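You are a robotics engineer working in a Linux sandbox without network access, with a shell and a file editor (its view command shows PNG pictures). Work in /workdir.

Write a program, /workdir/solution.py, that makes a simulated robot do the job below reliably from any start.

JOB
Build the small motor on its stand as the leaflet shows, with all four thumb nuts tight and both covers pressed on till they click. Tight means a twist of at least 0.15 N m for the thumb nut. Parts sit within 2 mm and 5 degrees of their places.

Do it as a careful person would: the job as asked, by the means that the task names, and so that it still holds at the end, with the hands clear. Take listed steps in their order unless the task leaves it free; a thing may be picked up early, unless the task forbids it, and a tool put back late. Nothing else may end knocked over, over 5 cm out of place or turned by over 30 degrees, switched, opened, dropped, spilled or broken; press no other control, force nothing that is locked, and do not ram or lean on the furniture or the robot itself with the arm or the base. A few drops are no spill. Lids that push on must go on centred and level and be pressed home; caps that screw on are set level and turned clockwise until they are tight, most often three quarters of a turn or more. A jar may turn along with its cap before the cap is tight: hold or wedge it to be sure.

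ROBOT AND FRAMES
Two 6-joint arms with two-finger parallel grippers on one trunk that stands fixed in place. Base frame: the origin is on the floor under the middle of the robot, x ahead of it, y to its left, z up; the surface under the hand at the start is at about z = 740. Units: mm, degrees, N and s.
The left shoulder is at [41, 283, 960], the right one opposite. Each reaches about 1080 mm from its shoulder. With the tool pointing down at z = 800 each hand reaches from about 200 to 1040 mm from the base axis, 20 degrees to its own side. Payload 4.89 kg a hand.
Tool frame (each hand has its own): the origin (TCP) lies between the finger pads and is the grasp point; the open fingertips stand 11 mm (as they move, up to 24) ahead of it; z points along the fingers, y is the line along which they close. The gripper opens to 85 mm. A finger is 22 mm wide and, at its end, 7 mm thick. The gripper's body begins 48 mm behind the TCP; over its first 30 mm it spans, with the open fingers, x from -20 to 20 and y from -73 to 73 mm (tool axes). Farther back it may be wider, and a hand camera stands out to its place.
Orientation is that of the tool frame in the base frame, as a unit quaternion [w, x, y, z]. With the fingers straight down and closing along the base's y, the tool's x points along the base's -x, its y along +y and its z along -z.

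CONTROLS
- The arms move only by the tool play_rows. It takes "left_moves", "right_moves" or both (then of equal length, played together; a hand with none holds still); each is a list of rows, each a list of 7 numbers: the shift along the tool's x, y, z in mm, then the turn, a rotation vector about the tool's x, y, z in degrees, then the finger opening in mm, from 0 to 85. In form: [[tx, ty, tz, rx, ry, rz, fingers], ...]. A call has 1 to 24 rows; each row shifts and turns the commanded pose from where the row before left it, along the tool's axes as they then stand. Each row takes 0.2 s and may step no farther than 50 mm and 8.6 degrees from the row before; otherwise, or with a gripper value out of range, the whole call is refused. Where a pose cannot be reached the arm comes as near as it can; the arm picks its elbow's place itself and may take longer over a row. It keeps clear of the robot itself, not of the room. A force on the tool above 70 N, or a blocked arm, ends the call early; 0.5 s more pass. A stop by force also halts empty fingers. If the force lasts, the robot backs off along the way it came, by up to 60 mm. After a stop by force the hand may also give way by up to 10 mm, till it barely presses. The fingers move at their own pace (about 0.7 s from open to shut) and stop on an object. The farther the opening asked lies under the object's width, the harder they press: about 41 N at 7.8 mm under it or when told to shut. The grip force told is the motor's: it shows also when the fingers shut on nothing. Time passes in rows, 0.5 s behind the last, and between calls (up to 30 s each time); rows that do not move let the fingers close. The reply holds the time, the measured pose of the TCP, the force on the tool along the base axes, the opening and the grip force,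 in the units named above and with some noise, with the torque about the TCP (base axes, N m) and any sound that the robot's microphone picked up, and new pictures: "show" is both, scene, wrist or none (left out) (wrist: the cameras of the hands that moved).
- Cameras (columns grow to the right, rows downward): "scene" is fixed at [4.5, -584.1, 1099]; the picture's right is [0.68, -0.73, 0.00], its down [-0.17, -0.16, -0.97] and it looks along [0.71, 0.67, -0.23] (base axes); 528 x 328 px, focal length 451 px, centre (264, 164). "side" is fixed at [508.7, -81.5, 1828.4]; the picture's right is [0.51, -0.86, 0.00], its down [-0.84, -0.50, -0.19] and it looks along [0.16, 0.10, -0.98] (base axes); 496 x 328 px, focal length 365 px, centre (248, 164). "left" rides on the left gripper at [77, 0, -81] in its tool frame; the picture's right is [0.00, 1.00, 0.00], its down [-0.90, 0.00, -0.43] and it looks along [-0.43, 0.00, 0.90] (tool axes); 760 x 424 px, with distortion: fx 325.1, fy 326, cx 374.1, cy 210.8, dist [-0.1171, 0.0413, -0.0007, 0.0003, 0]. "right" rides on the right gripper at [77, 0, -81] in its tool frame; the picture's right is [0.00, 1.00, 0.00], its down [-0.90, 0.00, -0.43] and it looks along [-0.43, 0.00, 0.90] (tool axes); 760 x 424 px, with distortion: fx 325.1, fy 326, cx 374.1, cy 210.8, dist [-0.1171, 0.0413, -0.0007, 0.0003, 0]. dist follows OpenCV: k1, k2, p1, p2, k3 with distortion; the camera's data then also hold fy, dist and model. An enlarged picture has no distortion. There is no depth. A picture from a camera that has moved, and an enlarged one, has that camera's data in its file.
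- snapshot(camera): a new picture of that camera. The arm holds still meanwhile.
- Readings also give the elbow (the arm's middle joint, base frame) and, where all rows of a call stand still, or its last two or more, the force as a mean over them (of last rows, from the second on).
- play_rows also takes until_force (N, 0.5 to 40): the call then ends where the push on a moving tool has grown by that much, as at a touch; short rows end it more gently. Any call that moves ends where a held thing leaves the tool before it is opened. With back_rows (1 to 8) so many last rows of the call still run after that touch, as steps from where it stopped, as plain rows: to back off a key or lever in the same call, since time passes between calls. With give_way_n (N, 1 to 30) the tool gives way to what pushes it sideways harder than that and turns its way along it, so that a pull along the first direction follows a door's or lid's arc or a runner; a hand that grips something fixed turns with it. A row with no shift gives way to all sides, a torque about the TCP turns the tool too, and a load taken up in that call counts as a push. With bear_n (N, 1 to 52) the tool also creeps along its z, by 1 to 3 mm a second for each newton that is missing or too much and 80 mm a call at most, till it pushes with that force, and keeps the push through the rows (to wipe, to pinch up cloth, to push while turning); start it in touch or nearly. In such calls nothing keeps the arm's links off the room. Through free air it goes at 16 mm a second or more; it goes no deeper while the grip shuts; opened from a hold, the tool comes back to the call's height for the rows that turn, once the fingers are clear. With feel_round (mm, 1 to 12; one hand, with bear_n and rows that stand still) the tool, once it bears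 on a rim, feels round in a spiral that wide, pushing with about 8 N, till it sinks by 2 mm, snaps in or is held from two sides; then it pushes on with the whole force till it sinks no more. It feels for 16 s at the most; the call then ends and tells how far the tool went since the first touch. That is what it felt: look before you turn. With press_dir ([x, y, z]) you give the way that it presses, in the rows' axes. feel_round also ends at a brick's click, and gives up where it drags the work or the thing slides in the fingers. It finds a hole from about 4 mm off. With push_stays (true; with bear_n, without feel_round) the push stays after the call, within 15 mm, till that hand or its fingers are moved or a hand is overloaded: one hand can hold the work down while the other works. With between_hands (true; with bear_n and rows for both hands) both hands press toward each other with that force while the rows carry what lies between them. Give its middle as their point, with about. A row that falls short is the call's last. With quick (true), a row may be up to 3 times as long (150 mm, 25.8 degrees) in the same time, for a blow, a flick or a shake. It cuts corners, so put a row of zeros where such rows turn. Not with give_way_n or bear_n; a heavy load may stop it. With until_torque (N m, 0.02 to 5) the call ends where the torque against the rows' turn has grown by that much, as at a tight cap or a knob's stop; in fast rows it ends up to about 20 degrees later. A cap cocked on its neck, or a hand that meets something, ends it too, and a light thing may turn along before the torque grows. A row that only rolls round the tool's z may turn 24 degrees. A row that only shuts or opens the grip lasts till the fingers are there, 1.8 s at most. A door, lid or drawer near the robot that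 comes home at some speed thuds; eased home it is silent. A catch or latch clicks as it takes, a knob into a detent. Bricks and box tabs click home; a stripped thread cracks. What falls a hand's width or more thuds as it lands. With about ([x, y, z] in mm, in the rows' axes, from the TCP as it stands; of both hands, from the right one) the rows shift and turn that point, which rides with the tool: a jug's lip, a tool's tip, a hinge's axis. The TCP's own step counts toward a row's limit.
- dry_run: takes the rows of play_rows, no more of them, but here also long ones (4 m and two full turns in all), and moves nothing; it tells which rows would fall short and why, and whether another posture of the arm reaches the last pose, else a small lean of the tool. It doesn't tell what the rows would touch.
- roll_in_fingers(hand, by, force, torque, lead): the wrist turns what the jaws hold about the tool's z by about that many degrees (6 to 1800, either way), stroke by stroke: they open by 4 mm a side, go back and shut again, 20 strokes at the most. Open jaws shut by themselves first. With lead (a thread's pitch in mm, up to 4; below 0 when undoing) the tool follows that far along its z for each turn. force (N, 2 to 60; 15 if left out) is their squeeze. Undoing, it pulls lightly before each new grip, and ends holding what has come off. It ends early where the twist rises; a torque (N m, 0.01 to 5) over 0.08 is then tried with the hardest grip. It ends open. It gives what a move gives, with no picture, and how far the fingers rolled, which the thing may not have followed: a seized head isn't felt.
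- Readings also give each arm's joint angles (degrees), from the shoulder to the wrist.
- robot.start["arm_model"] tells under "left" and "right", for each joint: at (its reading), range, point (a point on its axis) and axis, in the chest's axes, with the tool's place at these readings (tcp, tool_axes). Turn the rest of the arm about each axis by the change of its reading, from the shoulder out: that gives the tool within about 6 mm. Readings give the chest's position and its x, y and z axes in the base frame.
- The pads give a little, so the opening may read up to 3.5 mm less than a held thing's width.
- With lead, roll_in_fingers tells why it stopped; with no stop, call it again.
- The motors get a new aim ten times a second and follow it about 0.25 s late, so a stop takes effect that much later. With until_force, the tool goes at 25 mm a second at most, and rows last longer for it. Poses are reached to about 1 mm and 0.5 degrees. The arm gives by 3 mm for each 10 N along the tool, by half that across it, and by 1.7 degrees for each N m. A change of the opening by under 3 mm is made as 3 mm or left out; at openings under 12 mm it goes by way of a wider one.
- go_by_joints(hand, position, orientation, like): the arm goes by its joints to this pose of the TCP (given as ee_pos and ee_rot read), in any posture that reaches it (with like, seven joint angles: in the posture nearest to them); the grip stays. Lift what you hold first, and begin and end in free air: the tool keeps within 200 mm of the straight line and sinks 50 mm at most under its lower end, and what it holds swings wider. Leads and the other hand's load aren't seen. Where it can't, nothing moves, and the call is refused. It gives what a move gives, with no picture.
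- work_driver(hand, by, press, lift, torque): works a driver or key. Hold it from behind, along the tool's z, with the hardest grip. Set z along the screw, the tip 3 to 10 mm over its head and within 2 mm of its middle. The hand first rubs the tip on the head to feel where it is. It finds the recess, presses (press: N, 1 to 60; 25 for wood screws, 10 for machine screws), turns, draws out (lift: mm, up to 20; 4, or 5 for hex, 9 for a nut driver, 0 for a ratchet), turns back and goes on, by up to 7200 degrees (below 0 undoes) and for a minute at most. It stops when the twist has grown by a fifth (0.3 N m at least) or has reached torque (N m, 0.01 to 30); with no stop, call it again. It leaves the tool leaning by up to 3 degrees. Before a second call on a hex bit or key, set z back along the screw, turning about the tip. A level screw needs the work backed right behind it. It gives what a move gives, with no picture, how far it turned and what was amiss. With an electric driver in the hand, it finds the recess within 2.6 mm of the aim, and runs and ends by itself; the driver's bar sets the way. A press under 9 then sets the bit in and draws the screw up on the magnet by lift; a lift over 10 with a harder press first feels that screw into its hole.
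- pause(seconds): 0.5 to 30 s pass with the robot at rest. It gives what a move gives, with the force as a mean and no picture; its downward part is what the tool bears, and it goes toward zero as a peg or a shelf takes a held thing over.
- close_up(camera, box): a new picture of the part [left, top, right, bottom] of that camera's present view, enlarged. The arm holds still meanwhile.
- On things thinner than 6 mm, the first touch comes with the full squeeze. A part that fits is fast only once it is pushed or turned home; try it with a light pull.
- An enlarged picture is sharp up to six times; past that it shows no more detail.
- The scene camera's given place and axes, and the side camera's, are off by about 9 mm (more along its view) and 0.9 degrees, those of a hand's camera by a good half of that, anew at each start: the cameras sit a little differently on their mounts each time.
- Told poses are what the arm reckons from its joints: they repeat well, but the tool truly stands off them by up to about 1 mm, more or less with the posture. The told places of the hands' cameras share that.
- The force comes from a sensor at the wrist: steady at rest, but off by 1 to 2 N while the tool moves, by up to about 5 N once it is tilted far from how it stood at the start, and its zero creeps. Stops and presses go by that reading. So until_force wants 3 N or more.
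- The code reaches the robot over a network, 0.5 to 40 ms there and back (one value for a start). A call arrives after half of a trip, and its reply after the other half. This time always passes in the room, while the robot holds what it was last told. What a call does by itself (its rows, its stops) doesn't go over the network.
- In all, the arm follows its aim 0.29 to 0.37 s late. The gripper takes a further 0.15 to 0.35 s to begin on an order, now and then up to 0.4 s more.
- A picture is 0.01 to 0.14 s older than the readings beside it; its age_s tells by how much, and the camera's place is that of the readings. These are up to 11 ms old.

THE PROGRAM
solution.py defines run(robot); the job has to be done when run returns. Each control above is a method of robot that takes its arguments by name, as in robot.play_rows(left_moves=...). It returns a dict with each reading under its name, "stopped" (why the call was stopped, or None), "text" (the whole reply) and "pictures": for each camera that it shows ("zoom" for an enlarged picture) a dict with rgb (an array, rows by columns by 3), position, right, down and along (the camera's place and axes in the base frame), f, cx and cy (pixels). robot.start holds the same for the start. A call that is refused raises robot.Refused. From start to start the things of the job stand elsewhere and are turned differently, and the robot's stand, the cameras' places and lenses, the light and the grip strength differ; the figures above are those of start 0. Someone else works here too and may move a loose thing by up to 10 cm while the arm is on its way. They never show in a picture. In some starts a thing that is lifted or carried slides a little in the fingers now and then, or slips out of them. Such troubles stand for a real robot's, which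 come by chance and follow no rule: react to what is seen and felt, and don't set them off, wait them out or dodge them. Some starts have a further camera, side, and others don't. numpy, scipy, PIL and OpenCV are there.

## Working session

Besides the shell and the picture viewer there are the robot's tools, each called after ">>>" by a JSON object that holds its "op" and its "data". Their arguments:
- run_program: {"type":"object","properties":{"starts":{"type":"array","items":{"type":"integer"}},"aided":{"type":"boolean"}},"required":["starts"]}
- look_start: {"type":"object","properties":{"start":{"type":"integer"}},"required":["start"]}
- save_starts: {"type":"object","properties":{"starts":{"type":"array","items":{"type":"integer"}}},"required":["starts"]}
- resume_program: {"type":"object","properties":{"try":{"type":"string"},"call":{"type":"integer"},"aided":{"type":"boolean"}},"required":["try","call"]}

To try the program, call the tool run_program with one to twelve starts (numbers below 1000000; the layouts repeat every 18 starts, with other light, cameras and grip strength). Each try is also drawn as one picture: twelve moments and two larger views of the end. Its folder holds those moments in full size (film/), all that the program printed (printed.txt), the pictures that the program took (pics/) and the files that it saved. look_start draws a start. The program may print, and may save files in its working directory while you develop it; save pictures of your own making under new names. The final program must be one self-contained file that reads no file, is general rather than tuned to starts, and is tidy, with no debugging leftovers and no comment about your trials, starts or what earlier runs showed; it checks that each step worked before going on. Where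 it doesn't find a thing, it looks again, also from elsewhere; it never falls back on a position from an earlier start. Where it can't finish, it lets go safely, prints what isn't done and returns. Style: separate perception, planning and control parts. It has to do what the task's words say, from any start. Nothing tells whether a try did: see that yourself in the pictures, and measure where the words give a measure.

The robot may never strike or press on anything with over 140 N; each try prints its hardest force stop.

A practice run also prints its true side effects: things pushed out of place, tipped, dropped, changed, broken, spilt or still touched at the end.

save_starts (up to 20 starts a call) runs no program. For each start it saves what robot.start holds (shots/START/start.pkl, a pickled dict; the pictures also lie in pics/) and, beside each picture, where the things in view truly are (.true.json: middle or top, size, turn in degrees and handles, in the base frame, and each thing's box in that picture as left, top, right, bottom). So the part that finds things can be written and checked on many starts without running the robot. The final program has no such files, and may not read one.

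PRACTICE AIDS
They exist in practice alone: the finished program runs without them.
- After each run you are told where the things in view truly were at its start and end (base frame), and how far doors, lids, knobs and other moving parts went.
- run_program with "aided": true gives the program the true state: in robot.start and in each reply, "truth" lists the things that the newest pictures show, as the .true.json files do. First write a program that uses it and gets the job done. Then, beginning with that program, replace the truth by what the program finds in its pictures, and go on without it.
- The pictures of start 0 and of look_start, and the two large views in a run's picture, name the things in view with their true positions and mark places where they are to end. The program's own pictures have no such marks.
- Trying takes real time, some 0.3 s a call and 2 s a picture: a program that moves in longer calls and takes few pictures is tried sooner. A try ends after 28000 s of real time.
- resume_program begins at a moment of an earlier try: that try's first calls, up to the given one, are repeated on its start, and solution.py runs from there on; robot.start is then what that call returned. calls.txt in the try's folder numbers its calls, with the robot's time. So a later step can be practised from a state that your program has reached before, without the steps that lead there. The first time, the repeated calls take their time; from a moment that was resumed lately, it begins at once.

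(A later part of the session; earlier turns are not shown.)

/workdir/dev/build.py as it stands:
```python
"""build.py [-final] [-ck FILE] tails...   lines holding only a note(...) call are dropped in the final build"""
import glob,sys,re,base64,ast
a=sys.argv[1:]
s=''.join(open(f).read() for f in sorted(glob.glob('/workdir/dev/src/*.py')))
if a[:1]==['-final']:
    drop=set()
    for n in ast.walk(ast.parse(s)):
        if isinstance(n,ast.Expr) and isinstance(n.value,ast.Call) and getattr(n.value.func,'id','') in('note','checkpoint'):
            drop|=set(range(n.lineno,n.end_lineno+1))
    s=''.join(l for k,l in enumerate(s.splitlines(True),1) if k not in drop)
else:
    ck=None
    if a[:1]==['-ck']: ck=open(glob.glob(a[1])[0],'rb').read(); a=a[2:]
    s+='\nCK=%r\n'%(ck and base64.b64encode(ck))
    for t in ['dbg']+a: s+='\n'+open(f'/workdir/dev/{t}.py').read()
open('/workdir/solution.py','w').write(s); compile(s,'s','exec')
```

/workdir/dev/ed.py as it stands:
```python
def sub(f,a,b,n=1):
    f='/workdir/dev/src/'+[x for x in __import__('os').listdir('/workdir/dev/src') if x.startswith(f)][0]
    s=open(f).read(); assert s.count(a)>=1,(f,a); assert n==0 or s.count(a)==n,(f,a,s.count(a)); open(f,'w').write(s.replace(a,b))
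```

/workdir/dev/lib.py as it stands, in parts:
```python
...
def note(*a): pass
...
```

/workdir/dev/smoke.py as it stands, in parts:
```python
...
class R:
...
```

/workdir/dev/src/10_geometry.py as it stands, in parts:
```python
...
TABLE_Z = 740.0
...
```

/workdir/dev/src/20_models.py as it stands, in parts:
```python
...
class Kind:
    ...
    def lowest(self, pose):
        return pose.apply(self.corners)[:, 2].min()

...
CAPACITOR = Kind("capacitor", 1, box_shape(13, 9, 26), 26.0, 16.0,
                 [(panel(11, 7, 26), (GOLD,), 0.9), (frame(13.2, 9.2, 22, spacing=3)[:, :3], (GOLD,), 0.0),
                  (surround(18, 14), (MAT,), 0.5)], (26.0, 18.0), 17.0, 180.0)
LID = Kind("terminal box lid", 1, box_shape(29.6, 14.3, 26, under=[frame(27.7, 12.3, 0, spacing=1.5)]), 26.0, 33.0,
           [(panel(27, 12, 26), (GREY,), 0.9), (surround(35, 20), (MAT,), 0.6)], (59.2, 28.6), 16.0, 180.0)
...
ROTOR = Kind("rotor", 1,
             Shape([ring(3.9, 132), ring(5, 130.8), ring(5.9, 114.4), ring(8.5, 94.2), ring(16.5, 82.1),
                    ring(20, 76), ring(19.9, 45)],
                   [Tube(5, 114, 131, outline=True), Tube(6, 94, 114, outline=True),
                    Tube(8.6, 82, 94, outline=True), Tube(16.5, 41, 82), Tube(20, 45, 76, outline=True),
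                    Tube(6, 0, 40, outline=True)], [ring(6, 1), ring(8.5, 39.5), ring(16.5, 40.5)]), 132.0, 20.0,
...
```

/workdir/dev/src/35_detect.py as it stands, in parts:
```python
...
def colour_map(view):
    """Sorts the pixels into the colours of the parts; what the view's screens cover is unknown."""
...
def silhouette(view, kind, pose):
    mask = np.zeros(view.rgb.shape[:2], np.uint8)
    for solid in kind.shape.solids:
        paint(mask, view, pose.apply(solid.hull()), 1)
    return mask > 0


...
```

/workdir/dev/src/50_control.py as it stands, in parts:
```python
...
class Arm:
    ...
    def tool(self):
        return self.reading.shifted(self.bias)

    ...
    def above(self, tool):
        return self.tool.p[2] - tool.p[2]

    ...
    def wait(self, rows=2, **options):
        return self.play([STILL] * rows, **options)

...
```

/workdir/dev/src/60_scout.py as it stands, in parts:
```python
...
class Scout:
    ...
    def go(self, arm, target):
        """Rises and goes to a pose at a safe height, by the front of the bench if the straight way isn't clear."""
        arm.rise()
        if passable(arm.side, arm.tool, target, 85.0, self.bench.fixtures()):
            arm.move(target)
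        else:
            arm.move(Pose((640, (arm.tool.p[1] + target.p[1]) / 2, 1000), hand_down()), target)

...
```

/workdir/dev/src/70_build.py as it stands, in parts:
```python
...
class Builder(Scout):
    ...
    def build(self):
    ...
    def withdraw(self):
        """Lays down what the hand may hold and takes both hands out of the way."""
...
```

```bash
cd /workdir; cat > /tmp/e.py <<'EOF'
import sys; sys.path.insert(0,'/workdir/dev')
from ed import sub
sub('36','''    """Whether a fit shows the part. The shiny rotor has faint edges, and the motor has many that match by chance."""
    found = np.concatenate([colour_map(view)[silhouette(view, kind, fit.pose)] for view in views])
    in_colour = np.isin(found, kind.patches[0][1]).sum() > 0.12 * len(found)
    least += 0.08 * (kind.lowest(fit.pose) > TABLE_Z + 20) - 0.1 * (kind is ROTOR)
    return fit.support > (least if in_colour else 0.66)
''','''    """Whether a fit shows the part.

    The shiny rotor and the evenly coloured capacitor have faint edges; the motor has many that match by chance.
    """
    found = np.concatenate([colour_map(view)[silhouette(view, kind, fit.pose)] for view in views])
    share = np.isin(found, kind.patches[0][1]).sum() / max(len(found), 1)
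    faint = kind is ROTOR or (kind is CAPACITOR and share > 0.8)
    least += 0.08 * (kind.lowest(fit.pose) > TABLE_Z + 20) - 0.1 * faint
    return fit.support > (least if share > 0.12 else 0.66)
''')
sub('40','''    slack: float = 2.2  # how far short of its rest it may stay
''','''    slack: float = 2.2  # how far short of its rest it may stay
    overrun: float = 3.0  # and how far past its rest it may go
''')
sub('40','''    def allows(self, height):
''','''    def is_home(self, height):
        """Whether a part that the fingers have lowered to this height over its place may be let go."""
        return -self.overrun < height - self.rest < self.slack

    def allows(self, height):
''')
sub('40',"(3.0,), slack=5.0, yaw=-90.0, clarity=0.66)","(3.0,), overrun=6.0, yaw=-90.0, clarity=0.66)")
sub('50','''                    return self.above(tool) > seat.rest - 3
''','''                    return seat.is_home(self.above(tool))
''')
sub('50','''                    self.wait(3, bear_n=8, feel_round=3, press_dir=[float(v) for v in -self.tool.R[2]])
''','''                    push, width = (8, 3) if seat.firm else (4, 2)
                    self.wait(3, bear_n=push, feel_round=width, press_dir=[float(v) for v in -self.tool.R[2]])
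''')
sub('50','''        return seat.rest - 3 < self.above(tool) < seat.rest + seat.slack
''','''        return seat.is_home(self.above(tool))
''')
sub('70',"feel_round=seat.firm and attempt > 0)","feel_round=seat.kind is LID or (seat.firm and attempt > 0))")
EOF
python /tmp/e.py; diff -r dev/src dev/old/src_031; cat dev/dbg.py | head -70; cat dev/x12.py; cat dev/smoke.py
```

```text
diff -r dev/src/36_fallen.py dev/old/src_031/36_fallen.py
139,142c139
<     """Whether a fit shows the part.
< 
<     The shiny rotor and the evenly coloured capacitor have faint edges; the motor has many that match by chance.
<     """
---
>     """Whether a fit shows the part. The shiny rotor has faint edges, and the motor has many that match by chance."""
144,147c141,143
<     share = np.isin(found, kind.patches[0][1]).sum() / max(len(found), 1)
<     faint = kind is ROTOR or (kind is CAPACITOR and share > 0.8)
<     least += 0.08 * (kind.lowest(fit.pose) > TABLE_Z + 20) - 0.1 * faint
<     return fit.support > (least if share > 0.12 else 0.66)
---
>     in_colour = np.isin(found, kind.patches[0][1]).sum() > 0.12 * len(found)
>     least += 0.08 * (kind.lowest(fit.pose) > TABLE_Z + 20) - 0.1 * (kind is ROTOR)
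>     return fit.support > (least if in_colour else 0.66)
diff -r dev/src/40_planning.py dev/old/src_031/40_planning.py
16d15
<     overrun: float = 3.0  # and how far past its rest it may go
28,31d26
<     def is_home(self, height):
<         """Whether a part that the fingers have lowered to this height over its place may be let go."""
<         return -self.overrun < height - self.rest < self.slack
< 
45c40
<          Seat(LID, (BOX_X, 0, 0.5), 10.0, 4.5, False, (3.0,), overrun=6.0, yaw=-90.0, clarity=0.66),
---
>          Seat(LID, (BOX_X, 0, 0.5), 10.0, 4.5, False, (3.0,), slack=5.0, yaw=-90.0, clarity=0.66),
diff -r dev/src/50_control.py dev/old/src_031/50_control.py
166c166
<                     return seat.is_home(self.above(tool))
---
>                     return self.above(tool) > seat.rest - 3
171,172c171
<                     push, width = (8, 3) if seat.firm else (4, 2)
<                     self.wait(3, bear_n=push, feel_round=width, press_dir=[float(v) for v in -self.tool.R[2]])
---
>                     self.wait(3, bear_n=8, feel_round=3, press_dir=[float(v) for v in -self.tool.R[2]])
177c176
<         return seat.is_home(self.above(tool))
---
>         return seat.rest - 3 < self.above(tool) < seat.rest + seat.slack
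diff -r dev/src/70_build.py dev/old/src_031/70_build.py
141c141
<             home = arm.slide_home(tool, seat, feel_round=seat.kind is LID or (seat.firm and attempt > 0))
---
>             home = arm.slide_home(tool, seat, feel_round=seat.firm and attempt > 0)
import pickle, io, base64, time, zlib, traceback
np.set_printoptions(precision=2,suppress=True,linewidth=200)
_LOG=[]; _CALLS=[0]; _T0=time.time(); _REC=[]; _B=[None]
def _fmt(x):
    if isinstance(x,Pose): return f"<{x.p} r{turn_vector(x.R) if x.R[2,2]>0 else turn_vector(x.R@hand_down().T)}>"
    if isinstance(x,(float,np.floating)): return f"{x:.2f}"
    if isinstance(x,(list,tuple)): return '('+' '.join(map(_fmt,x))+')'
    if isinstance(x,Kind): return x.name
    return str(x)
def note(*a):
    with open('log.txt','a') as f: f.write(f"[{_CALLS[0]}] "+' '.join(map(_fmt,a))+'\n')
def _named(): return {**{('k',k.name):k for k in KINDS+[POST]},**{('s',i):s for i,s in enumerate(SEATS)}}
class _P(pickle.Pickler):
    def persistent_id(self,o):
        if isinstance(o,_Robot): return ('robot',)
        if isinstance(o,type) and o.__name__=='Refused': return ('refused',)
        if isinstance(o,(Kind,Seat)):
            for k,v in _named().items():
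                if v is o: return k
        if isinstance(o,np.ndarray) and o.size>100000: return ('img',o.shape)
class _U(pickle.Unpickler):
    def persistent_load(self,k): return self.robot if k[0]=='robot' else self.robot.Refused if k[0]=='refused' else np.zeros(k[1],'u1') if k[0]=='img' else _named()[k]
    def find_class(self,m,n): return globals()[n] if n in globals() and not m.startswith('numpy') else super().find_class(m,n)
def checkpoint(b,name):
    import sys,types
    m=sys.modules.get(Pose.__module__)
    if m is None or getattr(m,'Pose',None) is not Pose:
        m=types.ModuleType(Pose.__module__); m.__dict__.update(globals()); sys.modules[Pose.__module__]=m
    f=io.BytesIO(); _P(f).dump((_CALLS[0],b)); open(f'ck_{_CALLS[0]:04d}.pkl','wb').write(zlib.compress(f.getvalue()))
    note('CHECKPOINT',name,'real',time.time()-_T0,'cpu',time.process_time())
class _Robot:
    def __init__(s,r): s._r=r; s.start=r.start; s.Refused=r.Refused
    def __getattr__(s,n):
        f=getattr(s._r,n)
        def call(**k):
            t0=time.time(); r=f(**k); _CALLS[0]+=1
            with open('replies.txt','a') as o:
                o.write(f"[{_CALLS[0]}] {n} real={time.time()-t0:.1f} "+' '.join(f"{a}={(str(len(v))+'x'+str(np.round(np.sum(v,0)[:6],2))+str(v[-1][6])) if a.endswith('moves') else v}" for a,v in k.items())+'\n'+'\n'.join('    '+l for l in r.get('text','').splitlines() if not any(w in l for w in('joint angles','elbow','chest')))+'\n')
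            for c,p in (r.get('pictures') or {}).items():
                cv2.imwrite(f'p{_CALLS[0]:04d}.jpg',p['rgb'][...,::-1],[1,94,cv2.IMWRITE_JPEG_SAMPLING_FACTOR,cv2.IMWRITE_JPEG_SAMPLING_FACTOR_444]); _REC.append(0)
                pickle.dump({**{a:b for a,b in p.items() if a!='rgb'},'truth':r.get('truth')},open(f'p{_CALLS[0]:04d}.cam','wb'))
            return r
        return call
def run(robot):
    r=_Robot(robot)
    if CK:
        u=_U(io.BytesIO(zlib.decompress(base64.b64decode(CK)))); u.robot=r; _CALLS[0],b=u.load()
    else: b=Builder(r)
    try: main(b)
    except Exception: note(traceback.format_exc()); print(traceback.format_exc()[-1500:])
    note('END real',time.time()-_T0,'cpu',time.process_time())
def main(b): b.build()
# the whole job as it is; in some starts a third round checks that the nuts stay tight
_ck=checkpoint
class _Late(Exception): pass
def checkpoint(b,name):
    _ck(b,name)
    if time.time()-_T0>LIMIT*60: raise _Late()
def main(b):
    if b.bench.stand is None and int(abs(b.arms['left'].robot.start['left_ee_pos'][0])*10+.5)%3==0:
        b.to_do[-2:-2]=[('check',1,b.tighten,(nut,0.17,3.0)) for nut in NUT_SEATS]
    try:
        b.build(); print('built')
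    except Stuck as e:
        note('STUCK',b.to_do[0][0],e); print('STUCK',b.to_do[0][0],e)
    b.withdraw()
LIMIT=190
"""runs solution.py against a robot that stops at its first call"""
import pickle,os,tempfile,sys
class First(BaseException): pass
class R:
    start=pickle.load(open('/workdir/shots/0/start.pkl','rb'))
    class Refused(Exception): pass
    def __getattr__(s,n):
        def f(**k): raise First(n)
        return f
g={'__name__':'solution'}; src=open('/workdir/solution.py').read(); os.chdir(tempfile.mkdtemp())
import types; m=types.ModuleType('solution'); sys.modules['solution']=m
exec(compile(src,'solution.py','exec'),m.__dict__)
try: m.run(R()); print('NO CALL MADE')
except First as e: print('first call ok:',e)
```

```bash
cd /workdir; cat > dev/x15.py <<'EOF'
# the job as it is, up to the lid
def main(b):
    del b.to_do[3:]
    try:
        b.build(); print('lid on')
    except Stuck as e:
        note('STUCK',b.to_do[0][0],e); print('STUCK',b.to_do[0][0],e)
    b.withdraw()
EOF
rm -f runs/029_*/p*.jpg runs/029_*/p*.cam; du -sh .; python dev/build.py x15 && python dev/smoke.py
```

```text
720M	.
first call ok: play_rows
```

>>> {"op": "run_program", "data": {"starts": [54,63,38,43,35,2,14,4,8,12,16,10], "aided": true}}

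```text
start 54: the program ran to its end; ended at 231 s after 146 calls; force stops 0; side effects: none; picture: runs/033_start54/film.png
truly, at the start (base frame, mm): ball bearing middle [567.0, -41.0, 745.0], turned 26.0 degrees; finned stator middle [737.0, 394.0, 772.0], turned -17.0 degrees; motor rotor middle [570.0, 223.0, 806.0], turned -127.0 degrees; ball bearing middle [582.0, 116.0, 745.0], turned -163.0 degrees; rear end shield middle [839.0, -100.0, 751.0], turned -90.0 degrees; spacer sleeve middle [808.0, -314.0, 746.0], turned 121.0 degrees; spacer sleeve middle [862.0, 113.0, 746.0], turned -128.0 degrees; spacer sleeve middle [885.0, 56.0, 746.0], turned 59.0 degrees; spacer sleeve middle [533.0, 57.0, 746.0], turned 161.0 degrees; encoder wheel middle [682.0, -260.0, 747.0], turned -139.0 degrees; run capacitor middle [727.0, 309.0, 753.0], turned -89.0 degrees; terminal block middle [700.0, 269.0, 752.0], turned -19.0 degrees; thumb nut middle [644.0, -133.0, 745.0], turned 153.0 degrees; thumb nut middle [644.0, -86.0, 745.0], turned 78.0 degrees; thumb nut middle [630.0, -176.0, 745.0], turned -109.0 degrees; thumb nut middle [731.0, -155.0, 745.0], turned -176.0 degrees
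truly, at the end (base frame, mm): ball bearing middle [567.0, -41.0, 745.0], turned 26.0 degrees; finned stator middle [737.0, 394.0, 772.0], turned -17.0 degrees; motor rotor middle [570.0, 223.0, 806.0], turned -127.0 degrees; ball bearing middle [582.0, 116.0, 745.0], turned -163.0 degrees; rear end shield middle [839.0, -100.0, 751.0], turned -90.0 degrees; spacer sleeve middle [808.0, -314.0, 746.0], turned 121.0 degrees; spacer sleeve middle [862.0, 113.0, 746.0], turned -128.0 degrees; spacer sleeve middle [885.0, 56.0, 746.0], turned 59.0 degrees; spacer sleeve middle [533.0, 57.0, 746.0], turned 161.0 degrees; encoder wheel middle [682.0, -260.0, 747.0], turned -139.0 degrees; run capacitor middle [678.0, 111.0, 794.0], turned -90.0 degrees; terminal block middle [678.0, 85.0, 793.0], turned -90.0 degrees; thumb nut middle [644.0, -133.0, 745.0], turned 153.0 degrees; thumb nut middle [644.0, -86.0, 745.0], turned 78.0 degrees; thumb nut middle [630.0, -176.0, 745.0], turned -109.0 degrees; thumb nut middle [731.0, -155.0, 745.0], turned -176.0 degrees
lid on

start 63: the program ran to its end; ended at 286 s after 158 calls; force stops 0; side effects: none; picture: runs/033_start63/film.png
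truly, at the start (base frame, mm): ball bearing middle [732.0, 369.0, 745.0], turned -41.0 degrees; finned stator middle [945.0, 408.0, 772.0], turned -23.0 degrees; motor rotor middle [795.0, 359.0, 806.0], turned 165.0 degrees; ball bearing middle [905.0, 215.0, 745.0], turned -58.0 degrees; rear end shield middle [957.0, -241.0, 751.0], turned 105.0 degrees; spacer sleeve middle [981.0, 80.0, 746.0], turned 97.0 degrees; spacer sleeve middle [695.0, -182.0, 746.0], turned -178.0 degrees; spacer sleeve middle [665.0, -10.0, 746.0], turned 45.0 degrees; spacer sleeve middle [617.0, 112.0, 746.0], turned 131.0 degrees; encoder wheel middle [717.0, -50.0, 747.0], turned -61.0 degrees; run capacitor middle [780.0, 436.0, 753.0], turned -178.0 degrees; terminal block middle [754.0, 269.0, 752.0], turned 131.0 degrees; thumb nut middle [676.0, 255.0, 745.0], turned 160.0 degrees; thumb nut middle [769.0, -142.0, 745.0], turned -129.0 degrees; thumb nut middle [947.0, 8.0, 745.0], turned 153.0 degrees; thumb nut middle [792.0, -191.0, 745.0], turned 133.0 degrees
truly, at the end (base frame, mm): ball bearing middle [732.0, 369.0, 745.0], turned -41.0 degrees; finned stator middle [945.0, 408.0, 772.0], turned -23.0 degrees; motor rotor middle [795.0, 359.0, 806.0], turned 165.0 degrees; ball bearing middle [905.0, 215.0, 745.0], turned -58.0 degrees; rear end shield middle [957.0, -241.0, 751.0], turned 105.0 degrees; spacer sleeve middle [981.0, 80.0, 746.0], turned 97.0 degrees; spacer sleeve middle [695.0, -182.0, 746.0], turned -178.0 degrees; spacer sleeve middle [665.0, -10.0, 746.0], turned 45.0 degrees; spacer sleeve middle [617.0, 112.0, 746.0], turned 131.0 degrees; encoder wheel middle [717.0, -50.0, 747.0], turned -61.0 degrees; run capacitor middle [728.0,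 111.0, 794.0], turned -90.0 degrees; terminal block middle [729.0, 85.0, 793.0], turned 90.0 degrees; thumb nut middle [676.0, 255.0, 745.0], turned 160.0 degrees; thumb nut middle [769.0, -142.0, 745.0], turned -129.0 degrees; thumb nut middle [947.0, 8.0, 745.0], turned 153.0 degrees; thumb nut middle [792.0, -191.0, 745.0], turned 133.0 degrees
lid on

start 38: the program ran to its end; ended at 192 s after 119 calls; force stops 0; side effects: none; picture: runs/033_start38/film.png
truly, at the start (base frame, mm): ball bearing middle [819.0, 266.0, 745.0], turned -38.0 degrees; finned stator middle [838.0, 522.0, 772.0], turned -169.0 degrees; motor rotor middle [603.0, 514.0, 806.0], turned 69.0 degrees; ball bearing middle [546.0, 109.0, 745.0], turned 123.0 degrees; rear end shield middle [616.0, -150.0, 751.0], turned -117.0 degrees; spacer sleeve middle [646.0, 266.0, 746.0], turned 138.0 degrees; spacer sleeve middle [624.0, -354.0, 746.0], turned 73.0 degrees; spacer sleeve middle [728.0, -276.0, 746.0], turned -150.0 degrees; spacer sleeve middle [924.0, -53.0, 746.0], turned 132.0 degrees; encoder wheel middle [572.0, 36.0, 747.0], turned 94.0 degrees; run capacitor middle [878.0, 391.0, 753.0], turned 130.0 degrees; terminal block middle [686.0, 314.0, 752.0], turned 20.0 degrees; thumb nut middle [866.0, 125.0, 745.0], turned -173.0 degrees; thumb nut middle [752.0, -39.0, 745.0], turned -84.0 degrees; thumb nut middle [793.0, 33.0, 745.0], turned 53.0 degrees; thumb nut middle [662.0, 33.0, 745.0], turned -105.0 degrees
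truly, at the end (base frame, mm): ball bearing middle [819.0, 266.0, 745.0], turned -38.0 degrees; finned stator middle [838.0, 522.0, 772.0], turned -169.0 degrees; motor rotor middle [603.0, 514.0, 806.0], turned 69.0 degrees; ball bearing middle [546.0, 109.0, 745.0], turned 123.0 degrees; rear end shield middle [616.0, -150.0, 751.0], turned -117.0 degrees; spacer sleeve middle [646.0, 266.0, 746.0], turned 138.0 degrees; spacer sleeve middle [624.0, -354.0, 746.0], turned 73.0 degrees; spacer sleeve middle [728.0, -276.0, 746.0], turned -150.0 degrees; spacer sleeve middle [924.0, -53.0, 746.0], turned 132.0 degrees; encoder wheel middle [572.0, 36.0, 747.0], turned 94.0 degrees; run capacitor middle [678.0, 161.0, 794.0], turned -89.0 degrees; terminal block middle [678.0, 135.0, 793.0], turned 91.0 degrees; thumb nut middle [866.0, 125.0, 745.0], turned -173.0 degrees; thumb nut middle [752.0, -39.0, 745.0], turned -84.0 degrees; thumb nut middle [793.0, 33.0, 745.0], turned 53.0 degrees; thumb nut middle [662.0, 33.0, 745.0], turned -105.0 degrees
lid on

start 43: the program ran to its end; ended at 198 s after 126 calls; force stops 0; side effects: none; picture: runs/033_start43/film.png
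truly, at the start (base frame, mm): ball bearing middle [650.0, 569.0, 745.0], turned 162.0 degrees; finned stator middle [798.0, 486.0, 772.0], turned 84.0 degrees; motor rotor middle [752.0, 287.0, 806.0], turned 169.0 degrees; ball bearing middle [652.0, -46.0, 745.0], turned 84.0 degrees; rear end shield middle [777.0, -49.0, 751.0], turned -143.0 degrees; spacer sleeve middle [575.0, -208.0, 746.0], turned -83.0 degrees; spacer sleeve middle [626.0, -242.0, 746.0], turned 2.0 degrees; spacer sleeve middle [937.0, -82.0, 746.0], turned -80.0 degrees; spacer sleeve middle [832.0, 46.0, 746.0], turned -84.0 degrees; encoder wheel middle [559.0, 77.0, 747.0], turned -28.0 degrees; run capacitor middle [580.0, 327.0, 753.0], turned -151.0 degrees; terminal block middle [637.0, 342.0, 752.0], turned 89.0 degrees; thumb nut middle [685.0, -91.0, 745.0], turned -78.0 degrees; thumb nut middle [580.0, -38.0, 745.0], turned 31.0 degrees; thumb nut middle [576.0, 138.0, 745.0], turned -151.0 degrees; thumb nut middle [831.0, -177.0, 745.0], turned 67.0 degrees
truly, at the end (base frame, mm): ball bearing middle [650.0, 569.0, 745.0], turned 162.0 degrees; finned stator middle [798.0, 486.0, 772.0], turned 84.0 degrees; motor rotor middle [752.0, 287.0, 806.0], turned 169.0 degrees; ball bearing middle [652.0, -46.0, 745.0], turned 84.0 degrees; rear end shield middle [777.0, -49.0, 751.0], turned -143.0 degrees; spacer sleeve middle [575.0, -208.0, 746.0], turned -83.0 degrees; spacer sleeve middle [626.0, -242.0, 746.0], turned 2.0 degrees; spacer sleeve middle [937.0, -82.0, 746.0], turned -80.0 degrees; spacer sleeve middle [832.0, 46.0, 746.0], turned -84.0 degrees; encoder wheel middle [559.0, 77.0, 747.0], turned -28.0 degrees; run capacitor middle [678.0, 161.0, 794.0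], turned -90.0 degrees; thumb nut middle [685.0, -91.0, 745.0], turned -78.0 degrees; thumb nut middle [580.0, -38.0, 745.0], turned 31.0 degrees; thumb nut middle [576.0, 138.0, 745.0], turned -151.0 degrees; thumb nut middle [831.0, -177.0, 745.0], turned 67.0 degrees; encoder cover middle [685.0, -195.0, 758.0], turned -172.0 degrees
lid on

start 35: the program ran to its end; ended at 199 s after 131 calls; force stops 0; side effects: none; picture: runs/033_start35/film.png
truly, at the start (base frame, mm): ball bearing middle [703.0, 551.0, 745.0], turned 120.0 degrees; finned stator middle [921.0, 559.0, 772.0], turned -65.0 degrees; motor rotor middle [977.0, 233.0, 806.0], turned 67.0 degrees; ball bearing middle [758.0, 569.0, 745.0], turned 178.0 degrees; rear end shield middle [872.0, 38.0, 751.0], turned -178.0 degrees; spacer sleeve middle [648.0, 273.0, 746.0], turned -169.0 degrees; spacer sleeve middle [755.0, -161.0, 746.0], turned 2.0 degrees; spacer sleeve middle [746.0, -63.0, 746.0], turned 75.0 degrees; spacer sleeve middle [872.0, -73.0, 746.0], turned 154.0 degrees; encoder wheel middle [648.0, -159.0, 747.0], turned 136.0 degrees; run capacitor middle [668.0, 391.0, 753.0], turned 65.0 degrees; terminal block middle [775.0, 329.0, 752.0], turned 142.0 degrees; thumb nut middle [718.0, 85.0, 745.0], turned 170.0 degrees; thumb nut middle [675.0, 4.0, 745.0], turned 157.0 degrees; thumb nut middle [958.0, 104.0, 745.0], turned -86.0 degrees; thumb nut middle [868.0, -116.0, 745.0], turned 180.0 degrees
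truly, at the end (base frame, mm): ball bearing middle [703.0, 551.0, 745.0], turned 120.0 degrees; finned stator middle [921.0, 559.0, 772.0], turned -65.0 degrees; motor rotor middle [977.0, 233.0, 806.0], turned 67.0 degrees; ball bearing middle [758.0, 569.0, 745.0], turned 178.0 degrees; rear end shield middle [872.0, 38.0, 751.0], turned -178.0 degrees; spacer sleeve middle [648.0, 273.0, 746.0], turned -169.0 degrees; spacer sleeve middle [755.0, -161.0, 746.0], turned 2.0 degrees; spacer sleeve middle [746.0, -63.0, 746.0], turned 75.0 degrees; spacer sleeve middle [872.0, -73.0, 746.0], turned 154.0 degrees; encoder wheel middle [648.0, -159.0, 747.0], turned 136.0 degrees; run capacitor middle [778.0, 212.0, 794.0], turned 89.0 degrees; terminal block middle [778.0, 186.0, 793.0], turned 90.0 degrees; thumb nut middle [718.0, 85.0, 745.0], turned 170.0 degrees; thumb nut middle [675.0, 4.0, 745.0], turned 157.0 degrees; thumb nut middle [958.0, 104.0, 745.0], turned -86.0 degrees; thumb nut middle [868.0, -116.0, 745.0], turned 180.0 degrees
lid on

start 2: the program ran to its end; ended at 239 s after 140 calls; force stops 0; side effects: none; picture: runs/033_start2/film.png
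truly, at the start (base frame, mm): ball bearing middle [819.0, 266.0, 745.0], turned -38.0 degrees; finned stator middle [838.0, 522.0, 772.0], turned -169.0 degrees; motor rotor middle [603.0, 514.0, 806.0], turned 69.0 degrees; ball bearing middle [546.0, 109.0, 745.0], turned 123.0 degrees; rear end shield middle [616.0, -149.0, 751.0], turned -117.0 degrees; spacer sleeve middle [646.0, 266.0, 746.0], turned 138.0 degrees; spacer sleeve middle [624.0, -353.0, 746.0], turned 73.0 degrees; spacer sleeve middle [728.0, -276.0, 746.0], turned -150.0 degrees; spacer sleeve middle [924.0, -53.0, 746.0], turned 132.0 degrees; encoder wheel middle [572.0, 36.0, 747.0], turned 94.0 degrees; run capacitor middle [878.0, 391.0, 753.0], turned 130.0 degrees; terminal block middle [686.0, 314.0, 752.0], turned 20.0 degrees; thumb nut middle [866.0, 125.0, 745.0], turned -172.0 degrees; thumb nut middle [752.0, -39.0, 745.0], turned -84.0 degrees; thumb nut middle [793.0, 33.0, 745.0], turned 53.0 degrees; thumb nut middle [662.0, 33.0, 745.0], turned -105.0 degrees
truly, at the end (base frame, mm): ball bearing middle [819.0, 266.0, 745.0], turned -38.0 degrees; finned stator middle [838.0, 522.0, 772.0], turned -169.0 degrees; motor rotor middle [603.0, 514.0, 806.0], turned 69.0 degrees; ball bearing middle [546.0, 109.0, 745.0], turned 123.0 degrees; rear end shield middle [616.0, -149.0, 751.0], turned -117.0 degrees; spacer sleeve middle [646.0, 266.0, 746.0], turned 138.0 degrees; spacer sleeve middle [624.0, -353.0, 746.0], turned 73.0 degrees; spacer sleeve middle [728.0, -276.0, 746.0], turned -150.0 degrees; spacer sleeve middle [924.0, -53.0, 746.0], turned 132.0 degrees; encoder wheel middle [572.0, 36.0, 747.0], turned 94.0 degrees; run capacitor middle [677.0,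 162.0, 794.0], turned -90.0 degrees; terminal block middle [678.0, 135.0, 793.0], turned 90.0 degrees; thumb nut middle [866.0, 125.0, 745.0], turned -172.0 degrees; thumb nut middle [752.0, -39.0, 745.0], turned -84.0 degrees; thumb nut middle [793.0, 33.0, 745.0], turned 53.0 degrees; thumb nut middle [662.0, 33.0, 745.0], turned -105.0 degrees
lid on

start 14: the program ran to its end; ended at 198 s after 126 calls; force stops 0; side effects: none; picture: runs/033_start14/film.png
truly, at the start (base frame, mm): ball bearing middle [541.0, 432.0, 745.0], turned 6.0 degrees; finned stator middle [876.0, 237.0, 772.0], turned 97.0 degrees; motor rotor middle [710.0, 245.0, 806.0], turned -162.0 degrees; ball bearing middle [558.0, 255.0, 745.0], turned 177.0 degrees; rear end shield middle [833.0, -73.0, 751.0], turned 38.0 degrees; spacer sleeve middle [714.0, -295.0, 746.0], turned -126.0 degrees; spacer sleeve middle [677.0, -228.0, 746.0], turned 158.0 degrees; spacer sleeve middle [535.0, -39.0, 746.0], turned 18.0 degrees; spacer sleeve middle [726.0, 50.0, 746.0], turned -79.0 degrees; encoder wheel middle [864.0, 143.0, 747.0], turned 161.0 degrees; run capacitor middle [626.0, 504.0, 753.0], turned -81.0 degrees; terminal block middle [743.0, 396.0, 752.0], turned -135.0 degrees; thumb nut middle [622.0, 285.0, 745.0], turned 31.0 degrees; thumb nut middle [649.0, -172.0, 745.0], turned 123.0 degrees; thumb nut middle [655.0, -47.0, 745.0], turned -41.0 degrees; thumb nut middle [700.0, -54.0, 745.0], turned -152.0 degrees
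truly, at the end (base frame, mm): ball bearing middle [541.0, 432.0, 745.0], turned 6.0 degrees; finned stator middle [876.0, 237.0, 772.0], turned 97.0 degrees; motor rotor middle [710.0, 245.0, 806.0], turned -162.0 degrees; ball bearing middle [558.0, 255.0, 745.0], turned 177.0 degrees; rear end shield middle [833.0, -73.0, 751.0], turned 38.0 degrees; spacer sleeve middle [714.0, -295.0, 746.0], turned -126.0 degrees; spacer sleeve middle [677.0, -228.0, 746.0], turned 158.0 degrees; spacer sleeve middle [535.0, -39.0, 746.0], turned 18.0 degrees; spacer sleeve middle [726.0, 50.0, 746.0], turned -79.0 degrees; encoder wheel middle [864.0, 143.0, 747.0], turned 161.0 degrees; run capacitor middle [678.0, 161.0, 794.0], turned -91.0 degrees; terminal block middle [678.0, 136.0, 793.0], turned -90.0 degrees; thumb nut middle [622.0, 285.0, 745.0], turned 31.0 degrees; thumb nut middle [649.0, -172.0, 745.0], turned 123.0 degrees; thumb nut middle [655.0, -47.0, 745.0], turned -41.0 degrees; thumb nut middle [700.0, -54.0, 745.0], turned -152.0 degrees
lid on

start 4: the program ran to its end; ended at 194 s after 120 calls; force stops 0; side effects: none; picture: runs/033_start4/film.png
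truly, at the start (base frame, mm): ball bearing middle [968.0, 35.0, 745.0], turned 96.0 degrees; finned stator middle [885.0, 382.0, 772.0], turned 32.0 degrees; motor rotor middle [764.0, 395.0, 806.0], turned 180.0 degrees; ball bearing middle [967.0, 250.0, 745.0], turned 27.0 degrees; rear end shield middle [912.0, -148.0, 751.0], turned 22.0 degrees; spacer sleeve middle [736.0, -385.0, 746.0], turned -54.0 degrees; spacer sleeve middle [630.0, -294.0, 746.0], turned -35.0 degrees; spacer sleeve middle [816.0, -375.0, 746.0], turned -122.0 degrees; spacer sleeve middle [665.0, -151.0, 746.0], turned -9.0 degrees; encoder wheel middle [917.0, -345.0, 747.0], turned -151.0 degrees; run capacitor middle [785.0, 194.0, 753.0], turned 138.0 degrees; terminal block middle [652.0, 115.0, 752.0], turned -108.0 degrees; thumb nut middle [683.0, 21.0, 745.0], turned 2.0 degrees; thumb nut middle [809.0, -230.0, 745.0], turned -13.0 degrees; thumb nut middle [885.0, -238.0, 745.0], turned -9.0 degrees; thumb nut middle [711.0, -108.0, 745.0], turned 72.0 degrees
truly, at the end (base frame, mm): ball bearing middle [968.0, 35.0, 745.0], turned 96.0 degrees; finned stator middle [885.0, 382.0, 772.0], turned 32.0 degrees; motor rotor middle [764.0, 395.0, 806.0], turned 180.0 degrees; ball bearing middle [967.0, 250.0, 745.0], turned 27.0 degrees; rear end shield middle [912.0, -148.0, 751.0], turned 22.0 degrees; spacer sleeve middle [736.0, -385.0, 746.0], turned -54.0 degrees; spacer sleeve middle [630.0, -294.0, 746.0], turned -35.0 degrees; spacer sleeve middle [816.0, -375.0, 746.0], turned -122.0 degrees; spacer sleeve middle [665.0, -151.0, 746.0], turned -9.0 degrees; encoder wheel middle [917.0, -345.0, 747.0], turned -151.0 degrees; run capacitor middle [778.0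, 11.0, 794.0], turned -90.0 degrees; terminal block middle [778.0, -15.0, 793.0], turned -90.0 degrees; thumb nut middle [683.0, 21.0, 745.0], turned 2.0 degrees; thumb nut middle [809.0, -230.0, 745.0], turned -13.0 degrees; thumb nut middle [885.0, -238.0, 745.0], turned -9.0 degrees; thumb nut middle [711.0, -108.0, 745.0], turned 72.0 degrees
lid on

start 8: the program ran to its end; ended at 347 s after 185 calls; force stops 0; side effects: none; picture: runs/033_start8/film.png
truly, at the start (base frame, mm): ball bearing middle [976.0, 85.0, 745.0], turned -103.0 degrees; finned stator middle [687.0, 132.0, 772.0], turned -163.0 degrees; motor rotor middle [969.0, 181.0, 806.0], turned 140.0 degrees; ball bearing middle [809.0, -27.0, 745.0], turned 147.0 degrees; rear end shield middle [905.0, -90.0, 751.0], turned -95.0 degrees; spacer sleeve middle [976.0, -110.0, 746.0], turned -152.0 degrees; spacer sleeve middle [858.0, 233.0, 746.0], turned -180.0 degrees; spacer sleeve middle [739.0, -15.0, 746.0], turned 48.0 degrees; spacer sleeve middle [679.0, 42.0, 746.0], turned -171.0 degrees; encoder wheel middle [784.0, -216.0, 747.0], turned -95.0 degrees; run capacitor middle [813.0, 249.0, 753.0], turned -175.0 degrees; terminal block middle [733.0, 349.0, 752.0], turned 176.0 degrees; thumb nut middle [861.0, -173.0, 745.0], turned 94.0 degrees; thumb nut middle [778.0, -117.0, 745.0], turned 135.0 degrees; thumb nut middle [994.0, 32.0, 745.0], turned -132.0 degrees; thumb nut middle [820.0, -334.0, 745.0], turned -83.0 degrees
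truly, at the end (base frame, mm): ball bearing middle [976.0, 85.0, 745.0], turned -103.0 degrees; finned stator middle [687.0, 132.0, 772.0], turned -163.0 degrees; motor rotor middle [969.0, 181.0, 806.0], turned 140.0 degrees; ball bearing middle [809.0, -27.0, 745.0], turned 147.0 degrees; rear end shield middle [905.0, -90.0, 751.0], turned -95.0 degrees; spacer sleeve middle [976.0, -110.0, 746.0], turned -152.0 degrees; spacer sleeve middle [858.0, 233.0, 746.0], turned -180.0 degrees; spacer sleeve middle [739.0, -15.0, 746.0], turned 48.0 degrees; spacer sleeve middle [679.0, 42.0, 746.0], turned -171.0 degrees; encoder wheel middle [784.0, -216.0, 747.0], turned -95.0 degrees; run capacitor middle [778.0, 112.0, 794.0], turned -90.0 degrees; terminal block middle [778.0, 86.0, 793.0], turned -90.0 degrees; thumb nut middle [861.0, -173.0, 745.0], turned 94.0 degrees; thumb nut middle [778.0, -117.0, 745.0], turned 135.0 degrees; thumb nut middle [994.0, 32.0, 745.0], turned -132.0 degrees; thumb nut middle [820.0, -334.0, 745.0], turned -83.0 degrees
lid on

start 12: the program ran to its end; ended at 181 s after 125 calls; force stops 0; side effects: none; picture: runs/033_start12/film.png
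truly, at the start (base frame, mm): ball bearing middle [769.0, 322.0, 745.0], turned 76.0 degrees; finned stator middle [1014.0, 491.0, 772.0], turned -93.0 degrees; motor rotor middle [857.0, 339.0, 806.0], turned 130.0 degrees; ball bearing middle [1006.0, 395.0, 745.0], turned 77.0 degrees; rear end shield middle [709.0, -177.0, 751.0], turned 105.0 degrees; spacer sleeve middle [653.0, 133.0, 746.0], turned 27.0 degrees; spacer sleeve middle [958.0, 254.0, 746.0], turned -75.0 degrees; spacer sleeve middle [670.0, 99.0, 746.0], turned 121.0 degrees; spacer sleeve middle [839.0, 109.0, 746.0], turned -88.0 degrees; encoder wheel middle [939.0, 71.0, 747.0], turned -120.0 degrees; run capacitor middle [811.0, 593.0, 753.0], turned 0.0 degrees; terminal block middle [681.0, 324.0, 752.0], turned 35.0 degrees; thumb nut middle [996.0, 144.0, 745.0], turned 171.0 degrees; thumb nut middle [835.0, -67.0, 745.0], turned 67.0 degrees; thumb nut middle [831.0, 51.0, 745.0], turned -100.0 degrees; thumb nut middle [780.0, 82.0, 745.0], turned 152.0 degrees
truly, at the end (base frame, mm): ball bearing middle [769.0, 322.0, 745.0], turned 76.0 degrees; finned stator middle [1014.0, 491.0, 772.0], turned -93.0 degrees; motor rotor middle [857.0, 339.0, 806.0], turned 130.0 degrees; ball bearing middle [1006.0, 395.0, 745.0], turned 77.0 degrees; rear end shield middle [709.0, -177.0, 751.0], turned 105.0 degrees; spacer sleeve middle [653.0, 133.0, 746.0], turned 27.0 degrees; spacer sleeve middle [958.0, 254.0, 746.0], turned -75.0 degrees; spacer sleeve middle [670.0, 99.0, 746.0], turned 121.0 degrees; spacer sleeve middle [839.0, 109.0, 746.0], turned -88.0 degrees; encoder wheel middle [939.0, 71.0, 747.0], turned -120.0 degrees; run capacitor middle [778.0, 211.0, 794.0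], turned -90.0 degrees; terminal block middle [778.0, 185.0, 793.0], turned 90.0 degrees; thumb nut middle [996.0, 144.0, 745.0], turned 171.0 degrees; thumb nut middle [835.0, -67.0, 745.0], turned 67.0 degrees; thumb nut middle [831.0, 51.0, 745.0], turned -100.0 degrees; thumb nut middle [780.0, 82.0, 745.0], turned 152.0 degrees
lid on

start 16: the program ran to its end; ended at 195 s after 128 calls; force stops 0; side effects: none; picture: runs/033_start16/film.png
truly, at the start (base frame, mm): ball bearing middle [1029.0, 237.0, 745.0], turned 148.0 degrees; finned stator middle [627.0, 81.0, 772.0], turned 53.0 degrees; motor rotor middle [850.0, 311.0, 806.0], turned -47.0 degrees; ball bearing middle [714.0, 215.0, 745.0], turned -115.0 degrees; rear end shield middle [822.0, -235.0, 751.0], turned -81.0 degrees; spacer sleeve middle [976.0, -14.0, 746.0], turned 152.0 degrees; spacer sleeve middle [898.0, 135.0, 746.0], turned 166.0 degrees; spacer sleeve middle [905.0, -168.0, 746.0], turned -5.0 degrees; encoder wheel middle [676.0, -344.0, 747.0], turned -149.0 degrees; run capacitor middle [682.0, 333.0, 753.0], turned -4.0 degrees; terminal block middle [778.0, 203.0, 752.0], turned 52.0 degrees; thumb nut middle [774.0, -153.0, 745.0], turned -119.0 degrees; thumb nut middle [956.0, -219.0, 745.0], turned -92.0 degrees; thumb nut middle [729.0, -335.0, 745.0], turned 84.0 degrees; thumb nut middle [739.0, -215.0, 745.0], turned 23.0 degrees; encoder cover middle [1020.0, -328.0, 758.0], turned 115.0 degrees
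truly, at the end (base frame, mm): ball bearing middle [1029.0, 237.0, 745.0], turned 148.0 degrees; finned stator middle [627.0, 81.0, 772.0], turned 53.0 degrees; motor rotor middle [850.0, 311.0, 806.0], turned -47.0 degrees; ball bearing middle [714.0, 215.0, 745.0], turned -115.0 degrees; rear end shield middle [822.0, -235.0, 751.0], turned -81.0 degrees; spacer sleeve middle [854.0, -92.0, 746.0], turned -4.0 degrees; spacer sleeve middle [976.0, -14.0, 746.0], turned 152.0 degrees; spacer sleeve middle [898.0, 135.0, 746.0], turned 166.0 degrees; spacer sleeve middle [905.0, -168.0, 746.0], turned -5.0 degrees; encoder wheel middle [676.0, -344.0, 747.0], turned -149.0 degrees; run capacitor middle [778.0, 61.0, 794.0], turned 90.0 degrees; terminal block middle [778.0, 35.0, 793.0], turned 90.0 degrees; thumb nut middle [774.0, -153.0, 745.0], turned -119.0 degrees; thumb nut middle [956.0, -219.0, 745.0], turned -92.0 degrees; thumb nut middle [729.0, -335.0, 745.0], turned 84.0 degrees; thumb nut middle [739.0, -215.0, 745.0], turned 23.0 degrees
lid on

start 10: the program ran to its end; ended at 192 s after 122 calls; force stops 0; side effects: none; picture: runs/033_start10/film.png
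truly, at the start (base frame, mm): ball bearing middle [762.0, 310.0, 745.0], turned -147.0 degrees; finned stator middle [785.0, 464.0, 772.0], turned 0.0 degrees; motor rotor middle [668.0, 211.0, 806.0], turned -114.0 degrees; ball bearing middle [538.0, 87.0, 745.0], turned 91.0 degrees; rear end shield middle [870.0, -288.0, 751.0], turned -106.0 degrees; spacer sleeve middle [599.0, 178.0, 746.0], turned 72.0 degrees; spacer sleeve middle [525.0, -341.0, 746.0], turned -48.0 degrees; spacer sleeve middle [559.0, -139.0, 746.0], turned -82.0 degrees; spacer sleeve middle [643.0, -151.0, 746.0], turned -43.0 degrees; encoder wheel middle [727.0, -128.0, 747.0], turned -109.0 degrees; run capacitor middle [647.0, 354.0, 753.0], turned -33.0 degrees; terminal block middle [495.0, 132.0, 752.0], turned 43.0 degrees; thumb nut middle [580.0, -94.0, 745.0], turned 51.0 degrees; thumb nut middle [819.0, 131.0, 745.0], turned -119.0 degrees; thumb nut middle [655.0, -240.0, 745.0], turned 28.0 degrees; thumb nut middle [648.0, -101.0, 745.0], turned -140.0 degrees
truly, at the end (base frame, mm): ball bearing middle [762.0, 310.0, 745.0], turned -147.0 degrees; finned stator middle [785.0, 464.0, 772.0], turned 0.0 degrees; motor rotor middle [668.0, 211.0, 806.0], turned -114.0 degrees; ball bearing middle [538.0, 87.0, 745.0], turned 91.0 degrees; rear end shield middle [870.0, -288.0, 751.0], turned -106.0 degrees; spacer sleeve middle [525.0, -341.0, 746.0], turned -48.0 degrees; spacer sleeve middle [559.0, -139.0, 746.0], turned -82.0 degrees; spacer sleeve middle [643.0, -151.0, 746.0], turned -43.0 degrees; encoder wheel middle [727.0, -128.0, 747.0], turned -109.0 degrees; run capacitor middle [628.0, 61.0, 794.0], turned 90.0 degrees; terminal block middle [628.0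, 36.0, 793.0], turned 90.0 degrees; thumb nut middle [580.0, -94.0, 745.0], turned 51.0 degrees; thumb nut middle [819.0, 131.0, 745.0], turned -119.0 degrees; thumb nut middle [655.0, -240.0, 745.0], turned 28.0 degrees; thumb nut middle [648.0, -101.0, 745.0], turned -140.0 degrees; encoder cover middle [695.0, -400.0, 758.0], turned -22.0 degrees
lid on
```

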